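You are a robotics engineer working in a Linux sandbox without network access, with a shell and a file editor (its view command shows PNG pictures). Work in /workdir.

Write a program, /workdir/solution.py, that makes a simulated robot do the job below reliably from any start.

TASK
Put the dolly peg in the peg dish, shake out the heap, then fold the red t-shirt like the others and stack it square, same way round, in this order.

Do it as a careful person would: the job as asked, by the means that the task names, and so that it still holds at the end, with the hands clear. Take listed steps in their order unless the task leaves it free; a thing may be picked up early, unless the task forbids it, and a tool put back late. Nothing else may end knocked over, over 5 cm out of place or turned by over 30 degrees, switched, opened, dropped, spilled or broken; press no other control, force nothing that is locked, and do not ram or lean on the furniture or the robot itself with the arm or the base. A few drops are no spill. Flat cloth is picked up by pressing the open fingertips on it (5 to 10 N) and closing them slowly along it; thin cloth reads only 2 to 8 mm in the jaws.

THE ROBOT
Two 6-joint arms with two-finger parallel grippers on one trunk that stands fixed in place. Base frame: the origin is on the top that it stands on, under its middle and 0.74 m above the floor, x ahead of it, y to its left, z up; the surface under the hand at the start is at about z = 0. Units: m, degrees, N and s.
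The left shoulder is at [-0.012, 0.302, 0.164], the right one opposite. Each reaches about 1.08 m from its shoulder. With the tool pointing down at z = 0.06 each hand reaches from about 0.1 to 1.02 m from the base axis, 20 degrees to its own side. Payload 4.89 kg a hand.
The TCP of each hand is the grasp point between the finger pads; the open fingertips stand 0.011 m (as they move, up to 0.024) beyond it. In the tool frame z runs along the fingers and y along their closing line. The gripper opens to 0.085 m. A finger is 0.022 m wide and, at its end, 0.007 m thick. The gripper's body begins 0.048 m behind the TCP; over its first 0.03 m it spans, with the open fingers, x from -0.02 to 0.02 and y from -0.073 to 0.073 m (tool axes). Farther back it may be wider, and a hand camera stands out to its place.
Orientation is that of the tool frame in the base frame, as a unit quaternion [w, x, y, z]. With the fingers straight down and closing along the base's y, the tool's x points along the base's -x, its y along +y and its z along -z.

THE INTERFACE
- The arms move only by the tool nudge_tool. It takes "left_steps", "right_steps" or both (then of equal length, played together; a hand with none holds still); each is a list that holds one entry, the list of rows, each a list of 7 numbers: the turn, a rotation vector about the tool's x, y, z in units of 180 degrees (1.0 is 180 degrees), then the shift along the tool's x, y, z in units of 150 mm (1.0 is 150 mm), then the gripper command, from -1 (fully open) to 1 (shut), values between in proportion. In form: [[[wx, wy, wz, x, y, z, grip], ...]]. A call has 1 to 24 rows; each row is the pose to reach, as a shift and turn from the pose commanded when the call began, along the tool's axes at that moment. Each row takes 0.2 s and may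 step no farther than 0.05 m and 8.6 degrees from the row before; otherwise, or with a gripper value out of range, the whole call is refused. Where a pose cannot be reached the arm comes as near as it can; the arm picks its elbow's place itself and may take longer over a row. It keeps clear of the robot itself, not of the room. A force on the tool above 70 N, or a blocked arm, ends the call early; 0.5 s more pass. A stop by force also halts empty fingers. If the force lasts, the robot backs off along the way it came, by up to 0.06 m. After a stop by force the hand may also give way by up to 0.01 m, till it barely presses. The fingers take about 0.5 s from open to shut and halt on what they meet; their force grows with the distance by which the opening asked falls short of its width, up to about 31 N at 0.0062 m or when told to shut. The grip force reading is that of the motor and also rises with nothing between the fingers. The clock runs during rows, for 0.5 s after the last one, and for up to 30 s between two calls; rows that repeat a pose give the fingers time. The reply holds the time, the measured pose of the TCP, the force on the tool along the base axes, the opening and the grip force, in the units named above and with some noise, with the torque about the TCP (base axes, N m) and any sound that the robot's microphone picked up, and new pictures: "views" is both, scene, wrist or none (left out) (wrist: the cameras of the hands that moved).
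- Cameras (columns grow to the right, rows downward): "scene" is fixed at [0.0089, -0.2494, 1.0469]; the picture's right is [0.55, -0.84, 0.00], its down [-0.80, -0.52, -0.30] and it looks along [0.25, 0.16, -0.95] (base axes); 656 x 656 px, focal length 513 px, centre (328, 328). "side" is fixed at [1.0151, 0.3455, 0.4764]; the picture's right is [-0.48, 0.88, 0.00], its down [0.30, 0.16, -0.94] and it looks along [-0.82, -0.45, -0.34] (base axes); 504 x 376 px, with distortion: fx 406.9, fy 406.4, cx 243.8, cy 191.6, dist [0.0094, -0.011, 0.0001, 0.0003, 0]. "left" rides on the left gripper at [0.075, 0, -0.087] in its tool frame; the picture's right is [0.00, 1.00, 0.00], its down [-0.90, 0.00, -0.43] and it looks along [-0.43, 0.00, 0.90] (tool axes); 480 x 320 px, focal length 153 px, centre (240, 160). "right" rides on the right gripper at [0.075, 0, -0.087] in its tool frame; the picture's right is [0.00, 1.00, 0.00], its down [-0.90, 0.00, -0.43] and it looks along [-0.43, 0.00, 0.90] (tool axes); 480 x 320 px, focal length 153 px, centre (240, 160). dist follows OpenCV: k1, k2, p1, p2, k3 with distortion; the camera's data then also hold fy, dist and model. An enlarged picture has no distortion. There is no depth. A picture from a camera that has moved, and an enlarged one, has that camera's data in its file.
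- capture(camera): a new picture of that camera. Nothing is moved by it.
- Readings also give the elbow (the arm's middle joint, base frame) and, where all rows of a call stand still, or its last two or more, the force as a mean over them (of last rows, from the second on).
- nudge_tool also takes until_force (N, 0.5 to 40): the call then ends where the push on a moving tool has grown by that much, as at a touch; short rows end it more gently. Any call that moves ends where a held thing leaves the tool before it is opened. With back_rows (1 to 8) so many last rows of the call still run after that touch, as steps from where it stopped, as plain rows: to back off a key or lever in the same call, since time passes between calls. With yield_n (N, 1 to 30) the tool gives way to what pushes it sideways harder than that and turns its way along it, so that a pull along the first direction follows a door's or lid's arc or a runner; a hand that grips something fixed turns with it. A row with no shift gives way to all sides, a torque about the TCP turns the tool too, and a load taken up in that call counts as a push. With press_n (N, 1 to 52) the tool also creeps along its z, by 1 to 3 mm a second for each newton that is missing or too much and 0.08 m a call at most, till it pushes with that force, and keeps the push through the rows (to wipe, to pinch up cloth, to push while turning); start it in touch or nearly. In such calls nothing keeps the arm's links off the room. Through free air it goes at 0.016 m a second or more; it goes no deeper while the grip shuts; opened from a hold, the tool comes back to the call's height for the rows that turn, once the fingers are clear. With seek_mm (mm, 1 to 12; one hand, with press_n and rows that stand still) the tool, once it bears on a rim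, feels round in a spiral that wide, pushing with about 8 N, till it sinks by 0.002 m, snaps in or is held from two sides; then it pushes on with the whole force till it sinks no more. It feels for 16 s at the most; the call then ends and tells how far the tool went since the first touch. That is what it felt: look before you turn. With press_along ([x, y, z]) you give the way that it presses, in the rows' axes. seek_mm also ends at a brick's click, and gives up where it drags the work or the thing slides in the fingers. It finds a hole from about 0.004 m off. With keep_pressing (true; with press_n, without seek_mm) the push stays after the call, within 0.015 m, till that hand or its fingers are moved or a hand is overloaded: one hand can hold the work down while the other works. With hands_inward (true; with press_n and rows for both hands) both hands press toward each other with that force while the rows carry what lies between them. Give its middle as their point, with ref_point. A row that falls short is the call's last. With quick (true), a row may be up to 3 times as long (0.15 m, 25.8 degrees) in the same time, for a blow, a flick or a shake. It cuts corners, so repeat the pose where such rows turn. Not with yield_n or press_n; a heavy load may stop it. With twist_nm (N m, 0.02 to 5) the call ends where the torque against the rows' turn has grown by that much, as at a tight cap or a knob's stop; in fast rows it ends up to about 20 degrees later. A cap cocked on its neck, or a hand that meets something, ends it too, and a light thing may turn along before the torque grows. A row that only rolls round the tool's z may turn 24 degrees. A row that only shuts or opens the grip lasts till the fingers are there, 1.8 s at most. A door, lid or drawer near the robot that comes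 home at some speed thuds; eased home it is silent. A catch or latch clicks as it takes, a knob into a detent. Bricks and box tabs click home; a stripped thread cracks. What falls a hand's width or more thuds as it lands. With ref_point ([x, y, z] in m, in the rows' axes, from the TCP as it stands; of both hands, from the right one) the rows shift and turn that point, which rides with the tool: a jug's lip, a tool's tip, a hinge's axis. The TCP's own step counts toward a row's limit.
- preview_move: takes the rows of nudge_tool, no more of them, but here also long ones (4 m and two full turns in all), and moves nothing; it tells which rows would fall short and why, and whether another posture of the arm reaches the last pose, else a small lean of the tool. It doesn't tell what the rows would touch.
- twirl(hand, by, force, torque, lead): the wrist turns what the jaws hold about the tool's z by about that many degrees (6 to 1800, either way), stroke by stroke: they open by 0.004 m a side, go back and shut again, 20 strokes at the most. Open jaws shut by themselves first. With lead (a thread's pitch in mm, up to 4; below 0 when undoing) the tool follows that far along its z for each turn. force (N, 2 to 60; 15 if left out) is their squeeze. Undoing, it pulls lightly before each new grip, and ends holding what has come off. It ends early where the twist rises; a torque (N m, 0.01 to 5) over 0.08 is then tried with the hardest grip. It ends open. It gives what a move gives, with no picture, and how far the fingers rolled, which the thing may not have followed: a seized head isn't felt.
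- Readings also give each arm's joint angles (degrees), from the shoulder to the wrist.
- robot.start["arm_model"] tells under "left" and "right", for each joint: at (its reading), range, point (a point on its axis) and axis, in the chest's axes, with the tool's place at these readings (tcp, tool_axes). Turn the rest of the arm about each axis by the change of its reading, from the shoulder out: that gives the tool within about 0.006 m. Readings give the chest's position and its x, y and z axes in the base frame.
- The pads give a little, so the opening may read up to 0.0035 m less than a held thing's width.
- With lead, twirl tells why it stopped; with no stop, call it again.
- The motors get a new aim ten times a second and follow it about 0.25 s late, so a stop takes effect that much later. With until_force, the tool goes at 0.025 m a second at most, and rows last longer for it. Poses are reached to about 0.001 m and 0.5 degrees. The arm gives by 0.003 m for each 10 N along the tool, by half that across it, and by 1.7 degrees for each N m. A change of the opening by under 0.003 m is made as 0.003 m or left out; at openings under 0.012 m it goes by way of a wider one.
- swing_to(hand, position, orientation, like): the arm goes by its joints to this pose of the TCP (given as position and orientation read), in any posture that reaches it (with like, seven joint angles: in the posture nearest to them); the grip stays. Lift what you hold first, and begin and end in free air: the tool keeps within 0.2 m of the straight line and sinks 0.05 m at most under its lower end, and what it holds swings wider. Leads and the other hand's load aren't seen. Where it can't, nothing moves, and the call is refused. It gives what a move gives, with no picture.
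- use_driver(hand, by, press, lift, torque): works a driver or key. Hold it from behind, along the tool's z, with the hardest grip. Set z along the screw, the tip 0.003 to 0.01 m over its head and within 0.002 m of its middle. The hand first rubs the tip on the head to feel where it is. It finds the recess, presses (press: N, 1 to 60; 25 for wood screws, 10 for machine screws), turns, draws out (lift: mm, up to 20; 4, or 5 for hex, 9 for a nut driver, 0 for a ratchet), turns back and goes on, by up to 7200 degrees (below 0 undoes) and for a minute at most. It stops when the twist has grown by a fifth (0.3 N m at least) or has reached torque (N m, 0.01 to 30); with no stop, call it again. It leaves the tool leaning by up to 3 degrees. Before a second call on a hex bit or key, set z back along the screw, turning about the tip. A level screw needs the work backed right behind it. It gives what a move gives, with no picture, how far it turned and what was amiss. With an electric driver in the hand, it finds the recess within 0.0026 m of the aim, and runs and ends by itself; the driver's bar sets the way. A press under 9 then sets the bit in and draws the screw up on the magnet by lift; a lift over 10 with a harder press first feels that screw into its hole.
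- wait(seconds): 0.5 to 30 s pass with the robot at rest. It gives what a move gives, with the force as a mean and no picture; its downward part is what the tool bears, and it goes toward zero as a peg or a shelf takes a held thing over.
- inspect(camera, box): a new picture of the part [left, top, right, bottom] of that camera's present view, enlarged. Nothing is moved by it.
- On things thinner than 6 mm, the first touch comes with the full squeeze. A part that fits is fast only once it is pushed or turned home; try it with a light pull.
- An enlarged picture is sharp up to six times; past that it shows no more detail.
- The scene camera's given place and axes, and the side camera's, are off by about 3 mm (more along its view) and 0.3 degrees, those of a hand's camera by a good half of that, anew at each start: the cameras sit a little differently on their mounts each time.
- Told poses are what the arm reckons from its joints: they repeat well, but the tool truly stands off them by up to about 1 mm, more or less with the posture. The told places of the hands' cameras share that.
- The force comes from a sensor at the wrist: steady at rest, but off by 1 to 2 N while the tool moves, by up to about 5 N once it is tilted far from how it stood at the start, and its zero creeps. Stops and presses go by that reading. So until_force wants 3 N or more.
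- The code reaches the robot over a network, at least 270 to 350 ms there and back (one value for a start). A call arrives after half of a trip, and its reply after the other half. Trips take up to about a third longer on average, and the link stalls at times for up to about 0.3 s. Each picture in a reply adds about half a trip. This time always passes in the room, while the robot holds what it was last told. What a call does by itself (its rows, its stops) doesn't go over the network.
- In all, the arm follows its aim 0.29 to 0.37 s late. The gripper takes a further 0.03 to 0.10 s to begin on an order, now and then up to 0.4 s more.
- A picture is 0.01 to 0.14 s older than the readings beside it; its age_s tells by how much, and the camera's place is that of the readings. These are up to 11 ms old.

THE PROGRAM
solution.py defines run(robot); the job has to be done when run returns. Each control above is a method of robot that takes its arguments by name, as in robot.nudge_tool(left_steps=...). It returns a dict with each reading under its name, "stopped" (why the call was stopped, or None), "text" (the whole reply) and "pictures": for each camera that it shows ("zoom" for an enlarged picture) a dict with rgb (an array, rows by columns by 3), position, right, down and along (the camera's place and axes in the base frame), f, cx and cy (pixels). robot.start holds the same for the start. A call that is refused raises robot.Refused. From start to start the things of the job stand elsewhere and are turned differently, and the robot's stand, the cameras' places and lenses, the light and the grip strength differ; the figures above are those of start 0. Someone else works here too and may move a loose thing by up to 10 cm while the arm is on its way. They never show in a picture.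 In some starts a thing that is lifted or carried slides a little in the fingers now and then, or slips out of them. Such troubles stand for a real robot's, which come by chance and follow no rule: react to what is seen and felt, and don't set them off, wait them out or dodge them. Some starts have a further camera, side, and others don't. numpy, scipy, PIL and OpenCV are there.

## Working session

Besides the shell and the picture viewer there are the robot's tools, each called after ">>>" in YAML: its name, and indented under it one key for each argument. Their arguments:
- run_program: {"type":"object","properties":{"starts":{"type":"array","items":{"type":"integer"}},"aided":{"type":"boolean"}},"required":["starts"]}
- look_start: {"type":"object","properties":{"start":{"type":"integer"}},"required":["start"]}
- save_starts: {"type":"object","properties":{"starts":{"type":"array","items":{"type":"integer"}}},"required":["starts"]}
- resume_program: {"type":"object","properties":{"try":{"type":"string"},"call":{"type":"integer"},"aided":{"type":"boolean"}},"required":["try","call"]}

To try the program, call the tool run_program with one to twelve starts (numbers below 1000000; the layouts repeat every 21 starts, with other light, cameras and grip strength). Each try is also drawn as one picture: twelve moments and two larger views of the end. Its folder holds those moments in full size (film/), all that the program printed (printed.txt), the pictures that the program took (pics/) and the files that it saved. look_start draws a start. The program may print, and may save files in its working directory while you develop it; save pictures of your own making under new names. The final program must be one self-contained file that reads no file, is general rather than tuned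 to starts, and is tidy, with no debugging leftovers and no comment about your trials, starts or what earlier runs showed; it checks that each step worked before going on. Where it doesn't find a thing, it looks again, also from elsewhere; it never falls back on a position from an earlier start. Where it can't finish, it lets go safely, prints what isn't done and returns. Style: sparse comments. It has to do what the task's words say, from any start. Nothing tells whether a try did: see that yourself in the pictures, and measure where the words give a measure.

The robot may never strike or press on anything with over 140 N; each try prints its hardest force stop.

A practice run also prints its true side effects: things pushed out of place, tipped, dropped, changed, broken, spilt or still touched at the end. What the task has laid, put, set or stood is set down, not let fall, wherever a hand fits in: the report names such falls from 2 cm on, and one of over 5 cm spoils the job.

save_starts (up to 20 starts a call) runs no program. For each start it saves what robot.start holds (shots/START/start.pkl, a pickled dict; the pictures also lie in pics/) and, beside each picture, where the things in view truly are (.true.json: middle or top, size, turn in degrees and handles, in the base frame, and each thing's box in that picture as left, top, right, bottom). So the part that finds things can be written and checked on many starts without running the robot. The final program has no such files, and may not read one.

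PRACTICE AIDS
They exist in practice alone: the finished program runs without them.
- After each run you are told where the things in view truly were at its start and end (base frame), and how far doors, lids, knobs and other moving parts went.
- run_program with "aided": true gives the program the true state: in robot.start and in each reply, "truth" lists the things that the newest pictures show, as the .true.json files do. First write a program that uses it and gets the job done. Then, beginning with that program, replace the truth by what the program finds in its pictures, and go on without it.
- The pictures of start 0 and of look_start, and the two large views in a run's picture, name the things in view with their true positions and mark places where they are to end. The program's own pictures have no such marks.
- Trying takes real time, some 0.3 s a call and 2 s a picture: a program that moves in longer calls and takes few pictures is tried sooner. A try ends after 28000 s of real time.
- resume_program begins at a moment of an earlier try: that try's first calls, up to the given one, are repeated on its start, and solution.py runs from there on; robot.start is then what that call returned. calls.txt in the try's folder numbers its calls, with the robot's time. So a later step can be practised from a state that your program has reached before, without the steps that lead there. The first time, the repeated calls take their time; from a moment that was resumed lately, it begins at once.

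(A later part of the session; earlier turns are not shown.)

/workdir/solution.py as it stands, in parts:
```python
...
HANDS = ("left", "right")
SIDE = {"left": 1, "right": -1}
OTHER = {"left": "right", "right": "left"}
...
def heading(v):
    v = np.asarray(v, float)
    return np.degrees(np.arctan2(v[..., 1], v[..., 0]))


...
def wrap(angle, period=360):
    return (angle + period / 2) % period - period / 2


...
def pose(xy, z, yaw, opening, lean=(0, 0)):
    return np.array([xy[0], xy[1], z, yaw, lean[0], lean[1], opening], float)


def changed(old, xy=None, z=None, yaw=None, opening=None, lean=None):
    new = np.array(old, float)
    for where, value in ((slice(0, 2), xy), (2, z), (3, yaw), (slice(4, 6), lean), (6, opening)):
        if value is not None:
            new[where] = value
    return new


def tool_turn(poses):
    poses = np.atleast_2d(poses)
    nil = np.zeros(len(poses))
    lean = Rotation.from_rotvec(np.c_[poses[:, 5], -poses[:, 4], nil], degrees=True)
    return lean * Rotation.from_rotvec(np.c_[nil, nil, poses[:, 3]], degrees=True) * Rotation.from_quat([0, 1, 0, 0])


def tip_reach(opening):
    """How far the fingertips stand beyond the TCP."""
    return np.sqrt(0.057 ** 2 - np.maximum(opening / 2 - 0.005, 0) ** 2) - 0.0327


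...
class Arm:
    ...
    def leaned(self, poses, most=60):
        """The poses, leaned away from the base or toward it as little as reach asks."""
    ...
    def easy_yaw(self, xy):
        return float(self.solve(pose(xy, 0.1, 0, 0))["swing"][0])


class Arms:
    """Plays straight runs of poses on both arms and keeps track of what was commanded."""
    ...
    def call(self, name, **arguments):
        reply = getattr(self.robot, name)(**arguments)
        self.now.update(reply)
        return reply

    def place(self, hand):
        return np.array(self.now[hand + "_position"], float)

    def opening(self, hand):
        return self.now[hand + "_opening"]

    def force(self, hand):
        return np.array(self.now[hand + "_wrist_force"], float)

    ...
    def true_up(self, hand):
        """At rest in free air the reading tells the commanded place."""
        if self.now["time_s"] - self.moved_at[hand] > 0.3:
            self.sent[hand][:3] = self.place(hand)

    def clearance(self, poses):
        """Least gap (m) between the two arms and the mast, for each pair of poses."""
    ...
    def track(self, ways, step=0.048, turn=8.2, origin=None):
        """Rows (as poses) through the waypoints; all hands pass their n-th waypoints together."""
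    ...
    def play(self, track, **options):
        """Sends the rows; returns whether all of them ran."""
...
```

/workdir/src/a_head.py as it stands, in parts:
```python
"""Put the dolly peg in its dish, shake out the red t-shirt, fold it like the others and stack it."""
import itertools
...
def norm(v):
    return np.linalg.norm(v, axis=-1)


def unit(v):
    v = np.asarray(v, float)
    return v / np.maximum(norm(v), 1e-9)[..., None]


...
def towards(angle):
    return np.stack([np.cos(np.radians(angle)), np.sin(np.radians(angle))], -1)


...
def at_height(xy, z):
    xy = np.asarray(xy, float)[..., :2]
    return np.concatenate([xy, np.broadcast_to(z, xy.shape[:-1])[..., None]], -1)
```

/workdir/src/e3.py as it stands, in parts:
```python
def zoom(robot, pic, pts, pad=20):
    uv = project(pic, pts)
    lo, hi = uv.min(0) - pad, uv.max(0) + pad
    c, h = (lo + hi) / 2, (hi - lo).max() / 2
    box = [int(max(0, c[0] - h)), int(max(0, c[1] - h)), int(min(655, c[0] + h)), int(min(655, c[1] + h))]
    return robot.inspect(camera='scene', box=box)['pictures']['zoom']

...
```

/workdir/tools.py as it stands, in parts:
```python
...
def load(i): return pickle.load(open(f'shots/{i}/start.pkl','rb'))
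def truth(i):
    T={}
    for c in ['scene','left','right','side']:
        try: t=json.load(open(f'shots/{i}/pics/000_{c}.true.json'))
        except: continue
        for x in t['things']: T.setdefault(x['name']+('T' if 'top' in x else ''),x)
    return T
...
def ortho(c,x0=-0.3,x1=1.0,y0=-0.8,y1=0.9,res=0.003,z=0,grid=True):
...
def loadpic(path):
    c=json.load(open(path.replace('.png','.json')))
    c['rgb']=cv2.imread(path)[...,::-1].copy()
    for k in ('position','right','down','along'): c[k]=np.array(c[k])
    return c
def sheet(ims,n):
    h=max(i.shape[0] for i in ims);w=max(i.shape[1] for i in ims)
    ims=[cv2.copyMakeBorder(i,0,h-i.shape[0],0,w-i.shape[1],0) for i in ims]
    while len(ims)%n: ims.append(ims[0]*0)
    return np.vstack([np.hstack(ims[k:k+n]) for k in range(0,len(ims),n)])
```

View /workdir/v/a.jpg

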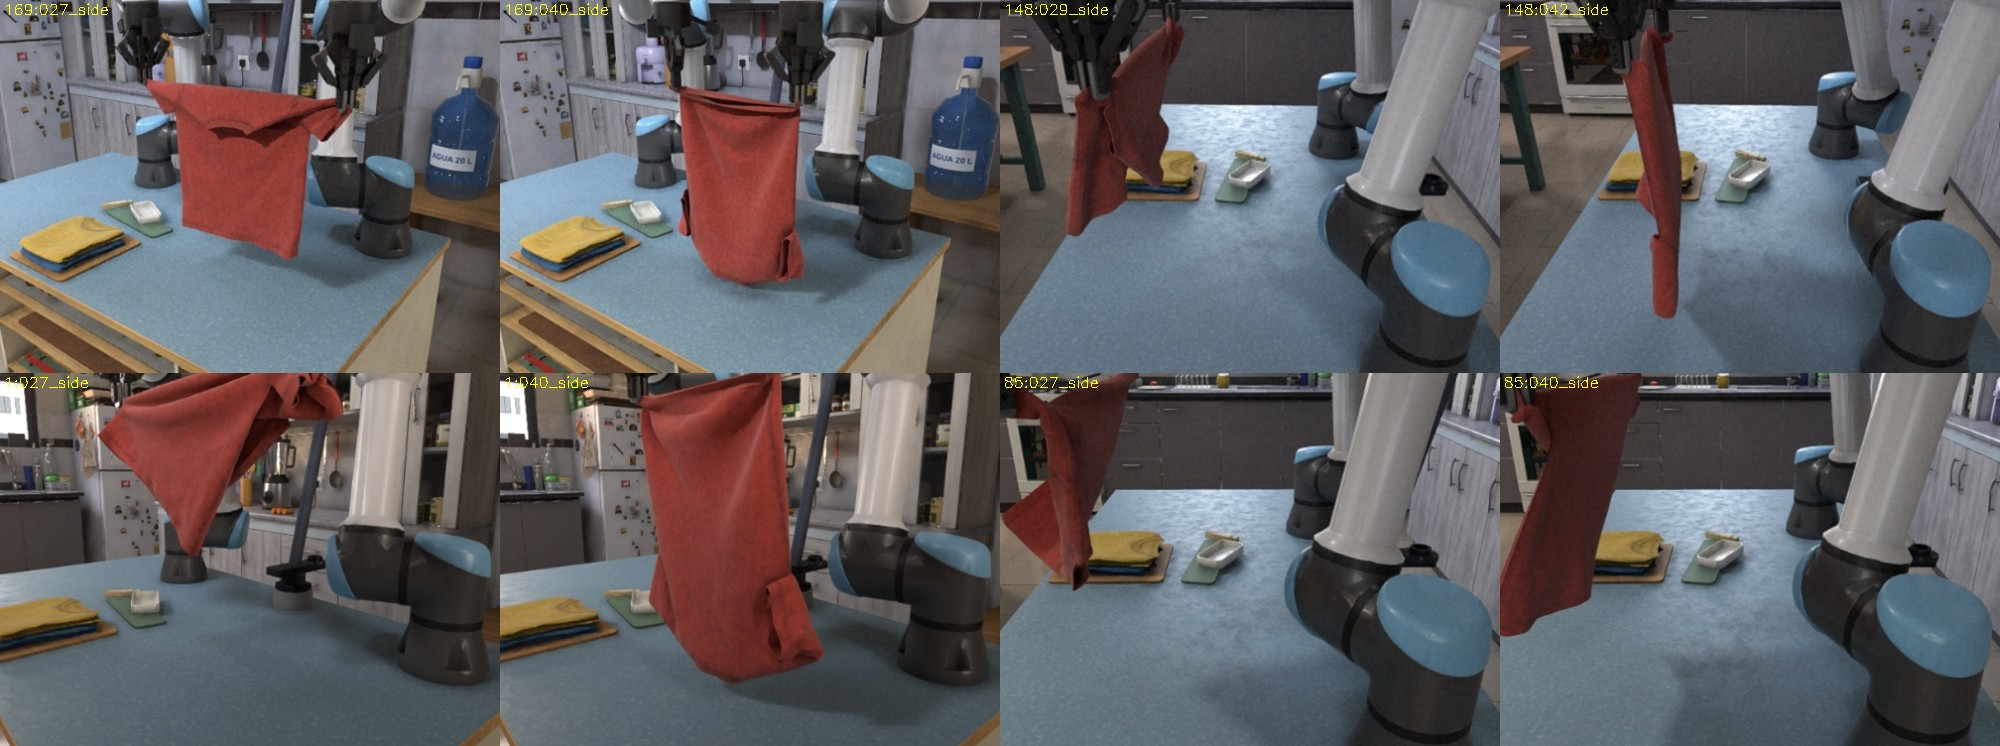

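```bash
cd /workdir; cat > src/c_view.py <<'E'
# ---------------------------------------------------------------- pictures

class View:
    """A picture with its camera."""

    def __init__(self, picture):
        self.rgb = np.ascontiguousarray(picture["rgb"])
        self.position = np.array(picture["position"], float)
        self.axes = np.array([picture["right"], picture["down"], picture["along"]], float)
        self.f, self.centre = picture["f"], np.array([picture["cx"], picture["cy"]]) - 0.5
        self.size = np.array(self.rgb.shape[1::-1])

    def pixel(self, points):
        local = (np.asarray(points, float) - self.position) @ self.axes.T
        return self.centre + self.f * local[..., :2] / np.maximum(local[..., 2:], 1e-3)

    def ground(self, pixels, z=0.0):
        rays = at_height((np.asarray(pixels, float) - self.centre) / self.f, 1.0) @ self.axes
        return (self.position + rays * (z - self.position[2]) / np.minimum(rays[..., 2:], -1e-3))[..., :2]

    def sample(self, image, points, z=0.0):
        """The image's values where a grid of points at height z shows."""
        where = np.clip(self.pixel(at_height(points, z)), -9, 9999).astype(np.float32)
        return cv2.remap(np.asarray(image, np.float32), where[..., 0], where[..., 1], cv2.INTER_LINEAR)

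    def colours(self):
        return np.moveaxis(cv2.GaussianBlur(self.rgb.astype(np.float32), (0, 0), 0.8) + 4, -1, 0)

    def red(self):
        r, g, b = self.colours()
        return (r > 1.55 * g) & (r > 1.45 * b) & (g - b < 0.2 * (r - b))

    def outlines(self, mask, z):
        """Outlines of the mask's patches on the plane at z, the largest first."""
        rings = cv2.findContours(mask.astype(np.uint8), cv2.RETR_EXTERNAL, cv2.CHAIN_APPROX_NONE)[0]
        return sorted((Outline(self.ground(r[:, 0], z)) for r in rings if len(r) > 12), key=lambda o: -o.area)


class Frame:
    """Plane coordinates: along a heading from an origin, and to the left of it."""

    def __init__(self, origin, angle):
        self.origin, self.angle = np.array(origin, float), float(angle)
        self.axes = np.array([towards(angle), towards(angle + 90)])

    def world(self, local):
        return self.origin + np.asarray(local, float) @ self.axes

    def local(self, points):
        return (np.asarray(points, float) - self.origin) @ self.axes.T


def lattice(xs, ys):
    return np.stack(np.meshgrid(xs, ys, indexing="ij"), -1)


def paint(polygons, corner, cell, shape):
    """Fills polygons on a raster whose first index runs along x."""
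    image = np.zeros(shape, np.uint8)
    for polygon in polygons:
        if len(polygon) > 2:
            cv2.fillPoly(image, [np.int32(np.round((polygon - corner)[:, ::-1] / cell * 16))], 1, shift=4)
    return image


def spaced(polygon, step):
    ring = np.vstack([polygon, polygon[:1]])
    run = np.r_[0, np.cumsum(norm(np.diff(ring, axis=0)))]
    stops = np.linspace(0, run[-1], max(int(run[-1] / step), 8), endpoint=False)
    return np.stack([np.interp(stops, run, ring[:, k]) for k in (0, 1)], -1)


class Outline:
    """A patch on the table, as a ring of points."""

    def __init__(self, ring):
        self.ring = ndimage.gaussian_filter1d(spaced(ring, 0.002), 0.7, axis=0, mode="wrap")
        self.polygon = self.ring.astype(np.float32)
        moments = cv2.moments(self.polygon * 1000)
        self.area = moments["m00"] / 1e6
        self.centre = np.array([moments["m10"], moments["m01"]]) / max(moments["m00"], 1e-9) / 1000

    def depth(self, point):
        """How far inside the point lies."""
        return cv2.pointPolygonTest(self.polygon * 1000, tuple(float(v) * 1000 for v in point), True) / 1000

    def box(self):
        """Middle, heading of the long side, length and width of the least rectangle round it."""
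        middle, sides, angle = cv2.minAreaRect(self.polygon * 1000)
        return np.array(middle) / 1000, angle + 90 * (sides[1] > sides[0]), max(sides) / 1000, min(sides) / 1000

    def farthest(self, way, near=None, within=0.04):
        ring = self.ring
        if near is not None:
            ring = ring[norm(ring - near) < max(within, norm(ring - near).min() + 0.01)]
        return ring[np.argmax(ring @ way)]

    def outward(self, point, radius=0.03):
        """The way out of the patch at a point of its edge."""
        around = lattice(*[np.arange(-radius, radius + 1e-6, 0.002)] * 2)
        inside = paint([self.ring], point - radius, 0.002, around.shape[:2]) * (norm(around) < radius)
        return -unit(around[inside > 0].sum(0))


E
cat > src/d_shirt.py <<'E'
# ---------------------------------------------------------------- the shirt's shape
# The cut of the tee, from the middle of the hem: [toward the collar, sideways].

CUT = dict(hem=(0, 0.159), armpit=(0.256, 0.157), cuff=(0.253, 0.198), tip=(0.342, 0.235),
           shoulder=(0.394, 0.128), neck=(0.422, 0.062), collar=(0.434, 0.052))
NAPE = np.array([0.418, 0.0])
PATTERN = np.array([*CUT.values(), NAPE, *[(s, -x) for s, x in list(CUT.values())[::-1]]])
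MIDDLE = np.array([0.225, 0.0])


def mark(name, side):
    return np.array(CUT[name]) * (1, side)


def clipped(polygon, normal, offset):
    """The part of the polygon on the near side of a line."""
    height, kept = polygon @ normal - offset, []
    for a, b, here, there in zip(polygon, np.roll(polygon, -1, 0), height, np.roll(height, -1)):
        if here <= 0:
            kept.append(a)
        if here * there < 0:
            kept.append(a + (b - a) * here / (here - there))
    return np.array(kept).reshape(-1, 2)


class Lie:
    """The pattern laid on the table, with the part beyond one crease turned over."""
    ROUNDING = 0.006

    def __init__(self, x, y, angle, crease=0.0, beyond=1.0):
        self.numbers = np.array([x, y, angle, crease, beyond], float)
        self.frame, self.normal, self.offset = Frame((x, y), angle), towards(crease), beyond + towards(crease) @ MIDDLE

    def turned(self, point):
        return np.asarray(point) @ self.normal > self.offset

    def world(self, points):
        over = np.maximum(np.asarray(points) @ self.normal - self.offset, 0)
        return self.frame.world(points - MIDDLE - (over + np.maximum(over - self.ROUNDING, 0))[..., None] * self.normal)

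    def parts(self):
        return [self.world(clipped(PATTERN, way * self.normal, way * self.offset)) for way in (1, -1)]

    def cover(self, point):
        """How far a point of the pattern lies from the other layer; below 0 where they overlap."""
        other = self.parts()[0 if self.turned(point) else 1]
        return -Outline(other).depth(self.world(point)) if len(other) > 2 else 1.0


class Matcher:
    """Finds the lie of the pattern that best explains an outline."""
    COARSE, FINE = (0.014, 48), (0.003, 240)

    def __init__(self):
        self.lies = [Lie(0, 0, 0)]
        for crease in range(0, 360, 8):
            far = ((PATTERN - MIDDLE) @ towards(crease)).max()
            self.lies += [Lie(0, 0, 0, crease, beyond) for beyond in np.arange(0, far - 0.03, 0.014)]
        cells = lattice(*[np.arange(self.FINE[1]) - self.FINE[1] / 2] * 2) * self.FINE[0]
        self.centres = np.array([cells[self.raster(lie.parts(), 0, *self.FINE) > 0].mean(0) for lie in self.lies])
        self.shapes = np.array([self.raster(lie.parts(), centre, *self.COARSE).ravel()
                                for lie, centre in zip(self.lies, self.centres)], np.float32)

    @staticmethod
    def raster(polygons, centre, cell, count):
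        return paint(polygons, centre - np.full(2, cell * count / 2), cell, (count, count))

    def misfit(self, lie, outline, seen):
        return np.count_nonzero(self.raster(lie.parts(), outline.centre, *self.FINE) != seen) / seen.sum()

    def fit(self, outline, flat=False):
        """Lies with their share of unexplained area, the best first."""
        angles = np.arange(0, 360, 5)
        turned = np.array([self.raster([Frame(outline.centre, a).local(outline.ring)], 0, *self.COARSE).ravel()
                           for a in angles], np.float32)
        shapes = self.shapes[:1] if flat else self.shapes
        wrong = shapes.sum(1)[:, None] + turned.sum(1) - 2 * shapes @ turned.T
        seen, guesses = self.raster([outline.ring], outline.centre, *self.FINE), []
        for k, a in zip(*np.unravel_index(np.argsort(wrong, axis=None)[:400], wrong.shape)):
            origin = outline.centre - Frame((0, 0), angles[a]).world(self.centres[k])
            lie = Lie(*origin, angles[a], *self.lies[k].numbers[3:])
            if len(guesses) < 5 and all(self.apart(lie, other) > 0.06 for other in guesses):
                guesses.append(lie)
        steps = np.array([0.008, 0.008, 3, 4, 0.008])[:3 if flat else 5]
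        fits = []
        for lie in guesses:
            first = lie.numbers[:len(steps)]
            best = optimize.minimize(lambda v: self.misfit(Lie(*(first + v * steps)), outline, seen), 0 * steps,
                                     method="Nelder-Mead", options=dict(maxfev=160, xatol=0.05, fatol=1e-3, initial_simplex=np.vstack(
                                         [0 * steps, np.eye(len(steps))])))
            fits.append((best.fun, Lie(*(first + best.x * steps))))
        return sorted(fits, key=lambda fit: fit[0])

    @staticmethod
    def apart(one, other):
        return min(norm(one.world(PATTERN) - other.world(PATTERN * (1, side))).max() for side in (1, -1))


E
cat > dev.py <<'E'
import sys,glob,time
from tools import *
import os
def use(*parts):
    src=''.join(open(f'/workdir/src/{p}.py').read() for p in parts)
    g={'__name__':'sol'}; exec(compile(src,'sol','exec'),g); return g
E
cat > t2.py <<'E'
from dev import *
globals().update(use('a_head','b_arms','c_view','d_shirt'))
t=time.time(); M=Matcher(); print(len(M.lies),time.time()-t)
ims=[]
for r in sorted(glob.glob('runs/008*'),key=lambda r:int(r.split('start')[1])):
    for f in sorted(glob.glob(r+'/pics/*zoom.png'))[-2:]:
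        c=loadpic(f); v=View(c); os_=v.outlines(v.red(),0.004)
        if not os_: continue
        o=os_[0]; t=time.time(); fits=M.fit(o); dt=time.time()-t
        x0,x1,y0,y1,res=.17,.72,-.1,.56,.002
        im=ortho(c,x0,x1,y0,y1,res=res,grid=False); im=np.clip(im*1.4,0,255).astype(np.uint8)
        P=lambda p:np.int32(np.stack([(y1-p[...,1])/res,(x1-p[...,0])/res],-1))
        for part,col in zip(fits[0][1].parts(),[(0,255,255),(0,255,0)]):
            if len(part)>2: cv2.polylines(im,[P(part)],True,col,1)
        cv2.putText(im,r.split('start')[1]+' '+' '.join('%.2f'%f[0] for f in fits[:3])+' A%.2f'%(o.area/0.1445),(3,14),0,.5,(0,255,255),1)
        ims.append(im)
print(dt,Outline(PATTERN).area,Outline(PATTERN).centre)
cv2.imwrite('v/a.jpg',sheet(ims,6),[1,90])
E
python3 t2.py
```

```text
708 0.36058545112609863
0.07096314430236816 0.14309345905707083 [2.15681244e-01 5.94107337e-08]
```

View /workdir/v/a.jpg

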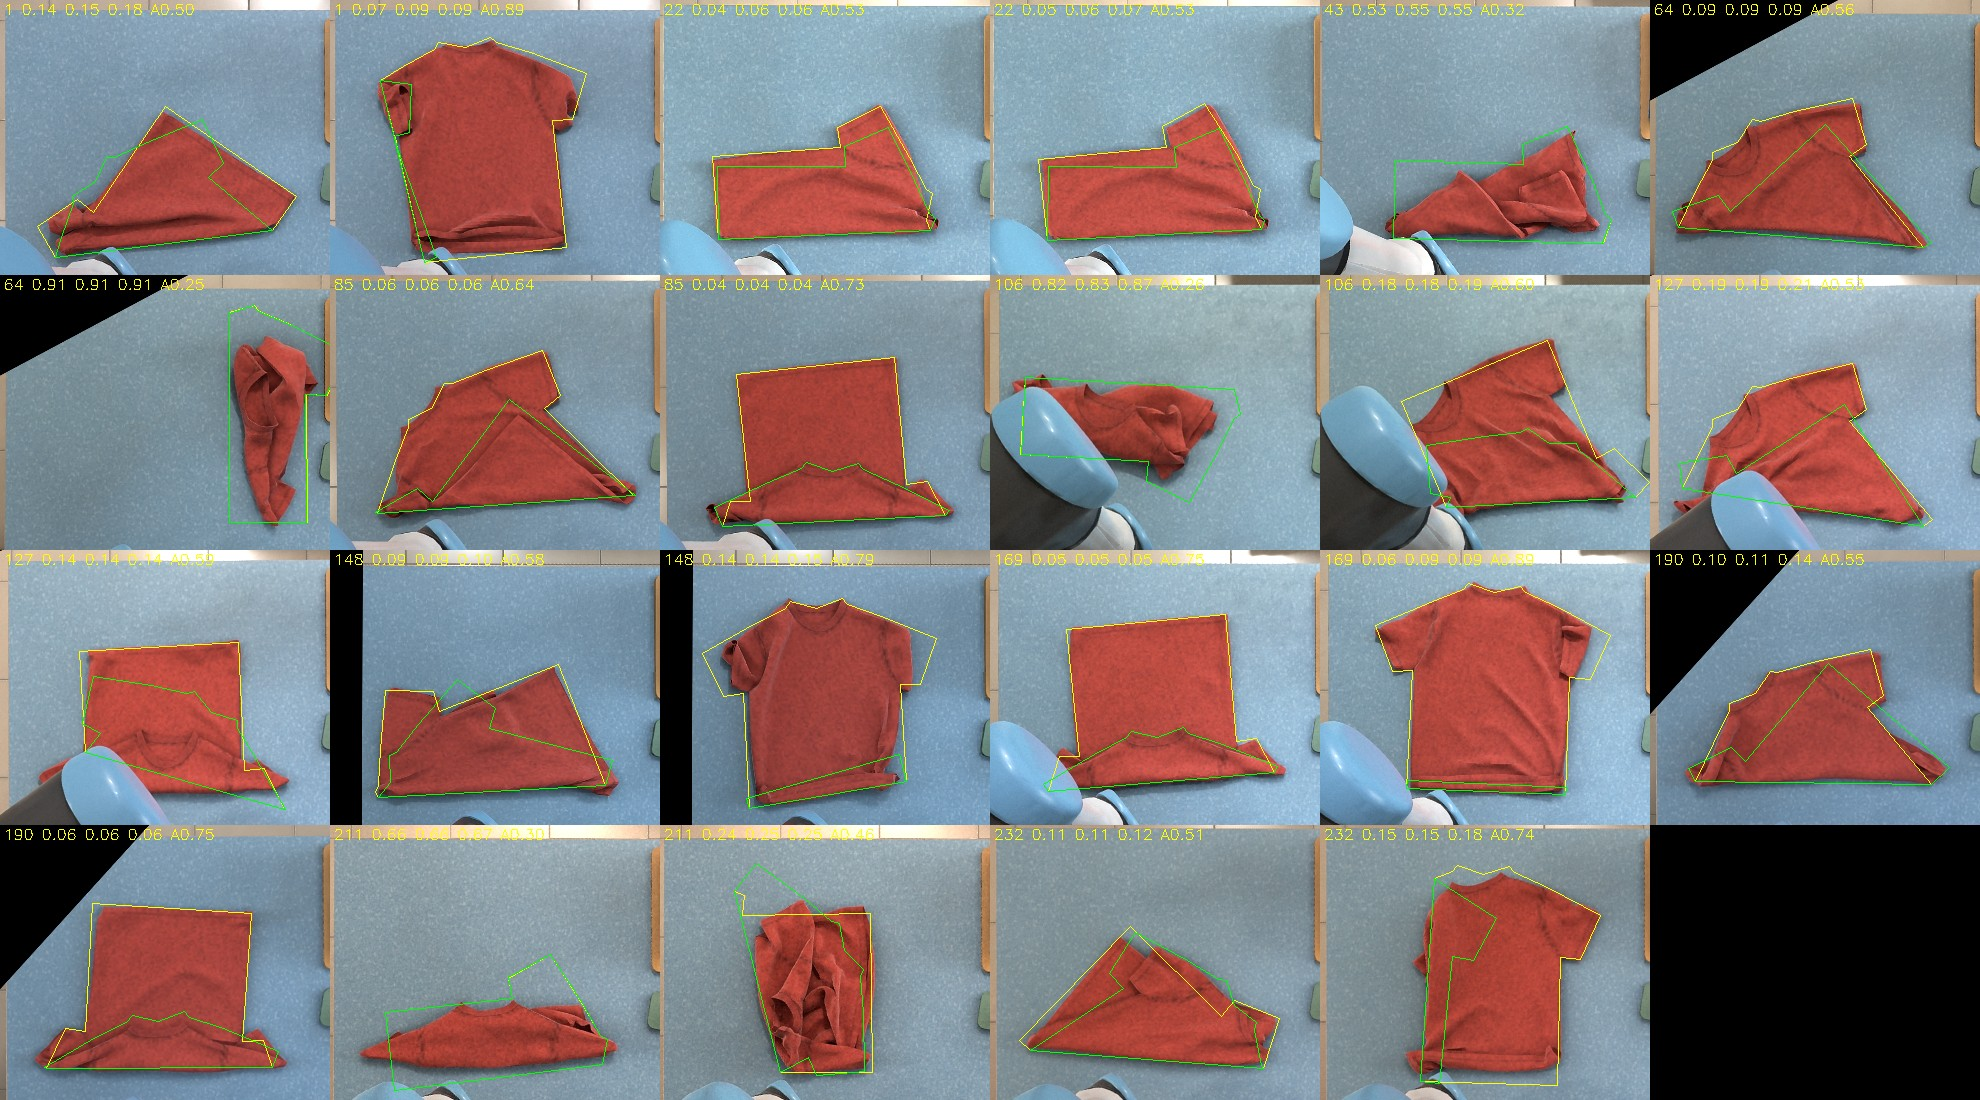

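```bash
cd /workdir; tail -4 runs/008_start169/calls.txt | cut -c1-200; python3 - <<'E'
from tools import *
s=load(169)
d={k:s[k] for k in ('arm_model','chest position')}
open('src/x_model.py','w').write('MODEL = '+json.dumps(d,default=lambda a:np.asarray(a).tolist())+'\n')
print(truth(169)['folded yellow t-shirt'])
E
cat > src/x2.py <<'E'
import time
class Shim:
    def __init__(s, robot):
        s.r = robot; s.start = {**MODEL, **robot.start}
    def __getattr__(s, n): return getattr(s.r, n)

class X:
    def __init__(s, robot):
        s.a = Arms(Shim(robot)); s.t0 = time.time(); s.M = Matcher()
    def log(s, t):
        a = s.a
        print(t, 'r%.0f s%.1f' % (time.time() - s.t0, a.now['time_s']), *[(a.place(h).round(3).tolist(), a.force(h)[2], a.opening(h)) for h in HANDS])
    def park(s, h, swing=20):
        arm = s.a.arm[h]
        xy = arm.base[:2] + 0.45 * towards(SIDE[h] * swing - SIDE[h] * 17)
        return pose(xy, 0.35, arm.easy_yaw(xy), s.a.aim[h][6])
    def look(s, c, r=0.3, h='left', z=0.004, H=None):
        a = s.a; arm = a.arm[h]; H = H or max(1.75 * r, 0.25)
        d = np.array(c) - arm.base[:2]; rho = norm(d); d = d / rho
        out = np.clip(rho - 0.18 * H, 0.3, 0.42)
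        lean = np.degrees(np.arctan2(rho - out, H)) - 10
        p = pose([0, 0], 0, heading(d), a.aim[h][6], d * lean)
        p[:3] = at_height(arm.base[:2] + d * out, H) - tool_turn(p).apply([0.075, 0, -0.087])[0]
        a.go({h: [p], OTHER[h]: [s.park(OTHER[h])]}, rest=1)
        v = View(a.call('capture', camera=h)['pictures'][h])
        uv = v.pixel(at_height(np.array(c) + r * towards(np.arange(0, 360, 20)), 0))
        lo, hi = np.clip(uv.min(0), 0, v.size - 1), np.clip(uv.max(0), 0, v.size - 1)
        s.v = View(a.call('inspect', camera=h, box=[int(t) for t in (*lo, *hi)])['pictures']['zoom'])
        for k in HANDS: a.true_up(k)
        s.o = s.v.outlines(s.v.red(), z)[0]
        sh = [x for x in a.now.get('truth', []) if x['name'] == 'red t-shirt']
        print('look', np.round(np.hstack(s.o.box()), 3), [{k: x[k] for k in ('own_corners', 'neck', 'lies_open', 'top_z')} for x in sh])
        return s.o
    def jaws(s, h):
        s.a.call('inspect', camera=h, box=[170, 125, 310, 235])
    def yaw(s, h, xy, d):
        near = s.a.arm[h].easy_yaw(xy)
        return near + wrap(heading(d) - 90 - near, 180)
    def pinch(s, spec, opening=0.035, clear=0.009, press=7, show=True):
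        a = s.a
        ways = {h: [pose(p, 0.11, s.yaw(h, p, d), opening), pose(p, tip_reach(opening) + clear, s.yaw(h, p, d), opening)] for h, (p, d) in spec.items()}
        for h in HANDS:
            if h not in ways: ways[h] = [s.park(h)] * 2
        print('gap', a.clearance({h: a.arm[h].leaned(t) for h, t in a.track(ways).items()}).min().round(3), [a.arm[h].leaned(w[-1])[0, 4:6].round() for h, w in ways.items()])
        a.go(ways)
        a.play({h: [a.aim[h]] * 4 + [changed(a.aim[h], opening=0)] for h in spec}, press_n=press)
        s.log('pinched')
        if show:
            for h in spec: s.jaws(h)
    def fold(s, h, p, q, top=0.0, style='sweep', rise=0.6):
        a = s.a; d = unit(q - p); r = norm(q - p) / 2; a0 = a.aim[h]
        lean = 40 * (style == 'lean')
        z1 = (0.036 if lean else 0.030) + top
        qq = q + d * 0.024 * np.sin(np.radians(lean))
        way = [changed(a0, p + (qq - p) * (1 - np.cos(t)) / 2, a0[2] + (z1 - a0[2]) * t / np.pi + rise * r * np.sin(t), lean=-d * lean * t / np.pi) for t in np.linspace(0, np.pi, 7)[1:]]
        a.go({h: way}, step=0.03, rest=1)
        s.jaws(h)
        e = a.aim[h]
        a.go({h: [changed(e, opening=0.022), changed(e, opening=0.022), changed(e, e[:2] + d * 0.03, z1 + 0.002 + 0.02 * bool(lean), opening=0.022), changed(e, e[:2] + d * 0.04, 0.1 + top, opening=0.022)]}, step=0.03)
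        s.jaws(h)
E
cat > src/e6.py <<'E'
def run(robot):
    e = X(robot); a = e.a
    C = [0.44, 0.22]
    o = e.look(C)
    lie = e.M.fit(o)[0][1]
    u = lie.frame.axes[0]
    spec = {}
    for h in HANDS:
        p = lie.world(mark('shoulder', SIDE[h])); p = o.ring[np.argmin(norm(o.ring - p))]
        out = o.outward(p)
        spec[h] = (p - 0.007 * out, out)
    e.pinch(spec)
    w = norm(spec['left'][0] - spec['right'][0])
    at = lambda x, z, w, **kw: {h: changed(a.aim[h], [x, 0.19 + SIDE[h] * w / 2], z, **kw) for h in HANDS}
    go = lambda seq, **kw: a.go({h: [s[h] for s in seq] for h in HANDS}, **kw)
    go([at(0.55, 0.2, w), at(0.36, 0.46, w)])
    for h in HANDS: e.jaws(h)
    a.call('capture', camera='side')
    go([at(0.22, 0.44, w), at(0.23, 0.38, w), at(0.62, 0.05, w), at(0.655, 0.03, w)], rest=1)
    for h in HANDS: e.jaws(h)
    go([at(0.655, 0.03, w, opening=0.022)] * 2 + [at(0.685, 0.032, w, opening=0.022), at(0.69, 0.12, w, opening=0.022)], step=0.03)
    o = e.look(C)
    fit, lie = e.M.fit(o, flat=True)[0]
    print('fit', fit, lie.numbers)
    F = Frame(lie.world(np.zeros(2)), lie.frame.angle)
    for side, h, style in ((1, 'left', 'sweep'), (-1, 'right', 'lean')):
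        out = side * F.axes[1]
        for name in ('sleeve', 'hem'):
            if name == 'sleeve':
                n = F.axes.T @ unit(np.array([-0.38, side * 0.92]))
                p = F.world((mark('tip', side) * 0.6 + mark('cuff', side) * 0.4)); p = o.ring[np.argmin(norm(o.ring - p))]
                hand = h
            else:
                c = o.farthest(out - F.axes[0], F.world(mark('hem', side)), 0.08)
                p = c + 0.013 * F.axes[0]; p = o.ring[np.argmin(norm(o.ring - p))]
                hand = 'right'
            n = o.outward(p) if name == 'sleeve' else out
            l = F.local(p) if name == 'sleeve' else np.array([0.013, side * 0.159])
            q = F.world([l[0], side * (2 * 0.094 + 0.012) - l[1]])
            e.pinch({hand: (p - 0.007 * n, n)})
            e.fold(hand, p - 0.007 * n, q + 0.007 * out, 0.004, style)
            o = e.look(C)
E
cat src/{a_head,b_arms,c_view,d_shirt,x_model,x2,e6}.py > solution.py; python3 -c "import solution"
```

```text
28 86.6 s capture
29 92.8 s nudge_tool
30 96.0 s nudge_tool
31 96.3 s inspect
{'name': 'folded yellow t-shirt', 'centre': [0.555, -0.202, 0.039], 'size': [0.189, 0.229, 0.021], 'yaw': 91.0, 'tilt': 0, 'foot_top_z': [0.029, 0.05], 'box': [394, 209, 493, 310]}Traceback (most recent call last):
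  File "<string>", line 1, in <module>
    import solution
  File "/workdir/solution.py", line 480, in <module>
    MODEL = {"arm_model": {"left": {"at": [-15.89, 0.82, 0.0, 89.4, 90.23, 90.0, -15.88], "range": [[-170.0, 170.0], [-95.0, 112.0], [0.0, 0.0], [2.0, 164.0], [-66.0, 273.0], [-170.0, 170.0], [-175.0, 175.0]], "point": [[0.06, 0.42, 0.0], [0.0978, 0.2873, 0.0], [0.0978, 0.2873, 0.0], [0.0678, 0.4149, 0.425], [0.4448, 0.5222, 0.4235], [0.4796, 0.4001, 0.4235], [0.5758, 0.4275, 0.3235]], "axis": [[0.0, 0.0, -1.0], [-0.2737, 0.9618, 0.0], [0.0, 0.0, 0.0], [-0.2737, 0.9618, 0.0], [0.2737, -0.9618, 0.0], [0.9618, 0.2737, 0.0002], [-0.0002, -0.0001, 1.0]], "slides": [false, false, false, false, false, false, false], "tcp": [0.5758, 0.4275, 0.1815], "tool_axes": [[-1.0, 0.0, -0.0002], [0.0, 1.0, 0.0001], [0.0002, 0.0001, -1.0]]}, "right": {"at": [22.81, 14.07, 0.0, 73.52, 87.67, 89.99, 22.75], "range": [[-170.0, 170.0], [-95.0, 112.0], [0.0, 0.0], [2.0, 164.0], [-66.0, 273.0], [-170.0, 170.0], [-175.0, 175.0]], "point": [[0.06, -0.42, 0.0], [0.0065, -0.2928, 0.0], [0.0065, -0.2928, 0.0], [0.1525, -0.3735, 0.4123], [0.5135, -0.2217, 0.4288], [0.4643, -0.1046, 0.4288], [0.5566, -0.0658, 0.3289]], "axis": [[0.0, 0.0, 1.0], [-0.3876, 0.9218, 0.0], [0.0, 0.0, 0.0], [-0.3876, 0.9218, 0.0], [0.3876, -0.9218, 0.0], [-0.9218, -0.3876, -0.0014], [0.0012, 0.0007, -1.0]], "slides": [false, false, false, false, false, false, false], "tcp": [0.5568, -0.0657, 0.1869], "tool_axes": [[-1.0, -0.0011, -0.0012], [-0.0011, 1.0, 0.0007], [0.0012, 0.0007, -1.0]]}}, "chest position": [-0.0002, 0.0, 0.1639]}
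                                                                                                                                                                                                                                                                                                                                                                                                                                                                                                                                                                                        ^^^^^
NameError: name 'false' is not defined. Did you mean: 'False'?
```

```bash
cd /workdir; python3 - <<'E'
from tools import *
s=load(169)
d={k:s[k] for k in ('arm_model','chest position')}
open('src/x_model.py','w').write('MODEL = '+repr(json.loads(json.dumps(d,default=lambda a:np.asarray(a).tolist())))+'\n')
print([k for k in s], s['pictures']['left'].keys())
for i in range(21):
    T=truth(i); print(i,[(k[:9],T[k]['centre'][:2],T[k].get('yaw')) for k in ('folded yellow t-shirt','peg dish','dolly peg','red t-shirt') if k in T])
E
cat runs/008_start169/pics/044_zoom.json; cat runs/003_start1/pics/012_zoom.json
```

```text
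['stopped', 'text', 'time_s', 'left_position', 'left_orientation', 'left_wrist_force', 'left_moment', 'left_opening', 'left_grasp_force', 'left_joint angles', 'left_elbow', 'right_position', 'right_orientation', 'right_wrist_force', 'right_moment', 'right_opening', 'right_grasp_force', 'right_joint angles', 'right_elbow', 'chest position', 'chest axes', 'pictures', 'arm_model'] dict_keys(['position', 'right', 'down', 'along', 'f', 'cx', 'cy', 'age_s', 'rgb'])
0 [('peg dish', [0.31, 0.09], -90.0), ('dolly peg', [0.318, 0.229], -53.0), ('red t-shi', [0.305, -0.455], None)]
1 [('folded ye', [0.555, -0.202], 91.0), ('peg dish', [0.308, -0.205], 62.0), ('dolly peg', [0.31, -0.331], -28.0), ('red t-shi', [0.359, 0.355], None)]
2 [('folded ye', [0.289, -0.19], 45.0), ('peg dish', [0.228, 0.051], 42.0), ('dolly peg', [0.101, -0.084], -136.0), ('red t-shi', [0.614, 0.416], None)]
3 [('folded ye', [0.602, -0.26], 90.0), ('peg dish', [0.382, -0.175], 96.0), ('dolly peg', [0.396, -0.307], 104.0), ('red t-shi', [0.295, 0.345], None)]
4 [('dolly peg', [0.022, -0.116], 116.0), ('red t-shi', [0.525, 0.367], None)]
5 [('folded ye', [0.393, 0.046], 43.0), ('peg dish', [0.27, 0.274], 113.0), ('dolly peg', [0.135, 0.116], -87.0), ('red t-shi', [0.602, 0.602], None)]
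6 [('folded ye', [0.603, -0.161], 95.0), ('peg dish', [0.406, -0.177], 91.0), ('dolly peg', [0.435, -0.353], 95.0), ('red t-shi', [0.394, 0.281], None)]
7 [('folded ye', [0.579, -0.178], 86.0), ('peg dish', [0.338, -0.149], -167.0), ('dolly peg', [0.374, -0.268], -108.0), ('red t-shi', [0.418, 0.421], None)]
8 [('folded ye', [0.424, -0.211], 89.0), ('peg dish', [0.235, -0.127], 89.0), ('dolly peg', [0.234, -0.26], 97.0), ('red t-shi', [0.288, 0.374], None)]
9 [('folded ye', [0.285, -0.189], 44.0), ('dolly peg', [0.108, -0.081], -31.0), ('red t-shi', [0.603, 0.442], None)]
10 [('dolly peg', [0.06, -0.108], 134.0), ('red t-shi', [0.458, 0.348], None)]
11 [('folded ye', [0.585, -0.085], 90.0), ('peg dish', [0.355, -0.118], -174.0), ('dolly peg', [0.341, -0.26], -84.0), ('red t-shi', [0.311, 0.466], None)]
12 [('folded ye', [0.279, -0.222], 46.0), ('peg dish', [0.199, -0.021], 34.0), ('dolly peg', [0.013, -0.153], -25.0), ('red t-shi', [0.54, 0.28], None)]
13 [('folded ye', [0.586, -0.231], 86.0), ('peg dish', [0.372, -0.159], 88.0), ('dolly peg', [0.347, -0.323], 24.0), ('red t-shi', [0.418, 0.38], None)]
14 [('folded ye', [0.248, -0.225], 52.0), ('peg dish', [0.134, -0.057], 45.0), ('dolly peg', [0.002, -0.178], -113.0), ('red t-shi', [0.491, 0.27], None)]
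15 [('folded ye', [0.228, -0.246], 43.0), ('peg dish', [0.121, -0.075], 47.0), ('dolly peg', [0.007, -0.122], 150.0), ('red t-shi', [0.547, 0.282], None)]
16 [('folded ye', [0.589, -0.233], 100.0), ('peg dish', [0.381, -0.153], 92.0), ('dolly peg', [0.362, -0.341], 88.0), ('red t-shi', [0.421, 0.321], None)]
17 [('dolly peg', [0.056, -0.094], -105.0), ('red t-shi', [0.443, 0.362], None)]
18 [('folded ye', [0.533, -0.166], 101.0), ('peg dish', [0.335, -0.086], 86.0), ('dolly peg', [0.299, -0.257], 8.0), ('red t-shi', [0.278, 0.341], None)]
19 [('folded ye', [0.549, -0.171], 89.0), ('peg dish', [0.335, -0.137], 85.0), ('dolly peg', [0.3, -0.325], -70.0), ('red t-shi', [0.262, 0.367], None)]
20 [('folded ye', [0.483, 0.091], 48.0), ('peg dish', [0.341, 0.226], 49.0), ('dolly peg', [0.209, 0.118], 67.0), ('red t-shi', [0.682, 0.63], None)]
{"position": [0.1153, 0.1012, 1.1183], "right": [-0.132, -0.9913, 0.0], "down": [-0.9509, 0.1266, -0.2824], "along": [0.2799, -0.0373, -0.9593], "f": 1000.8, "cx": 454.4, "cy": 277.6, "age_s": 0.121}{"position": [0.3992, -0.3097, 0.3184], "right": [-1.0, 0.0039, 0.0005], "down": [0.0004, -0.0086, 1.0], "along": [0.0039, 1.0, 0.0086], "f": 175.1, "cx": 240.0, "cy": 160.0, "age_s": 0.043}
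```

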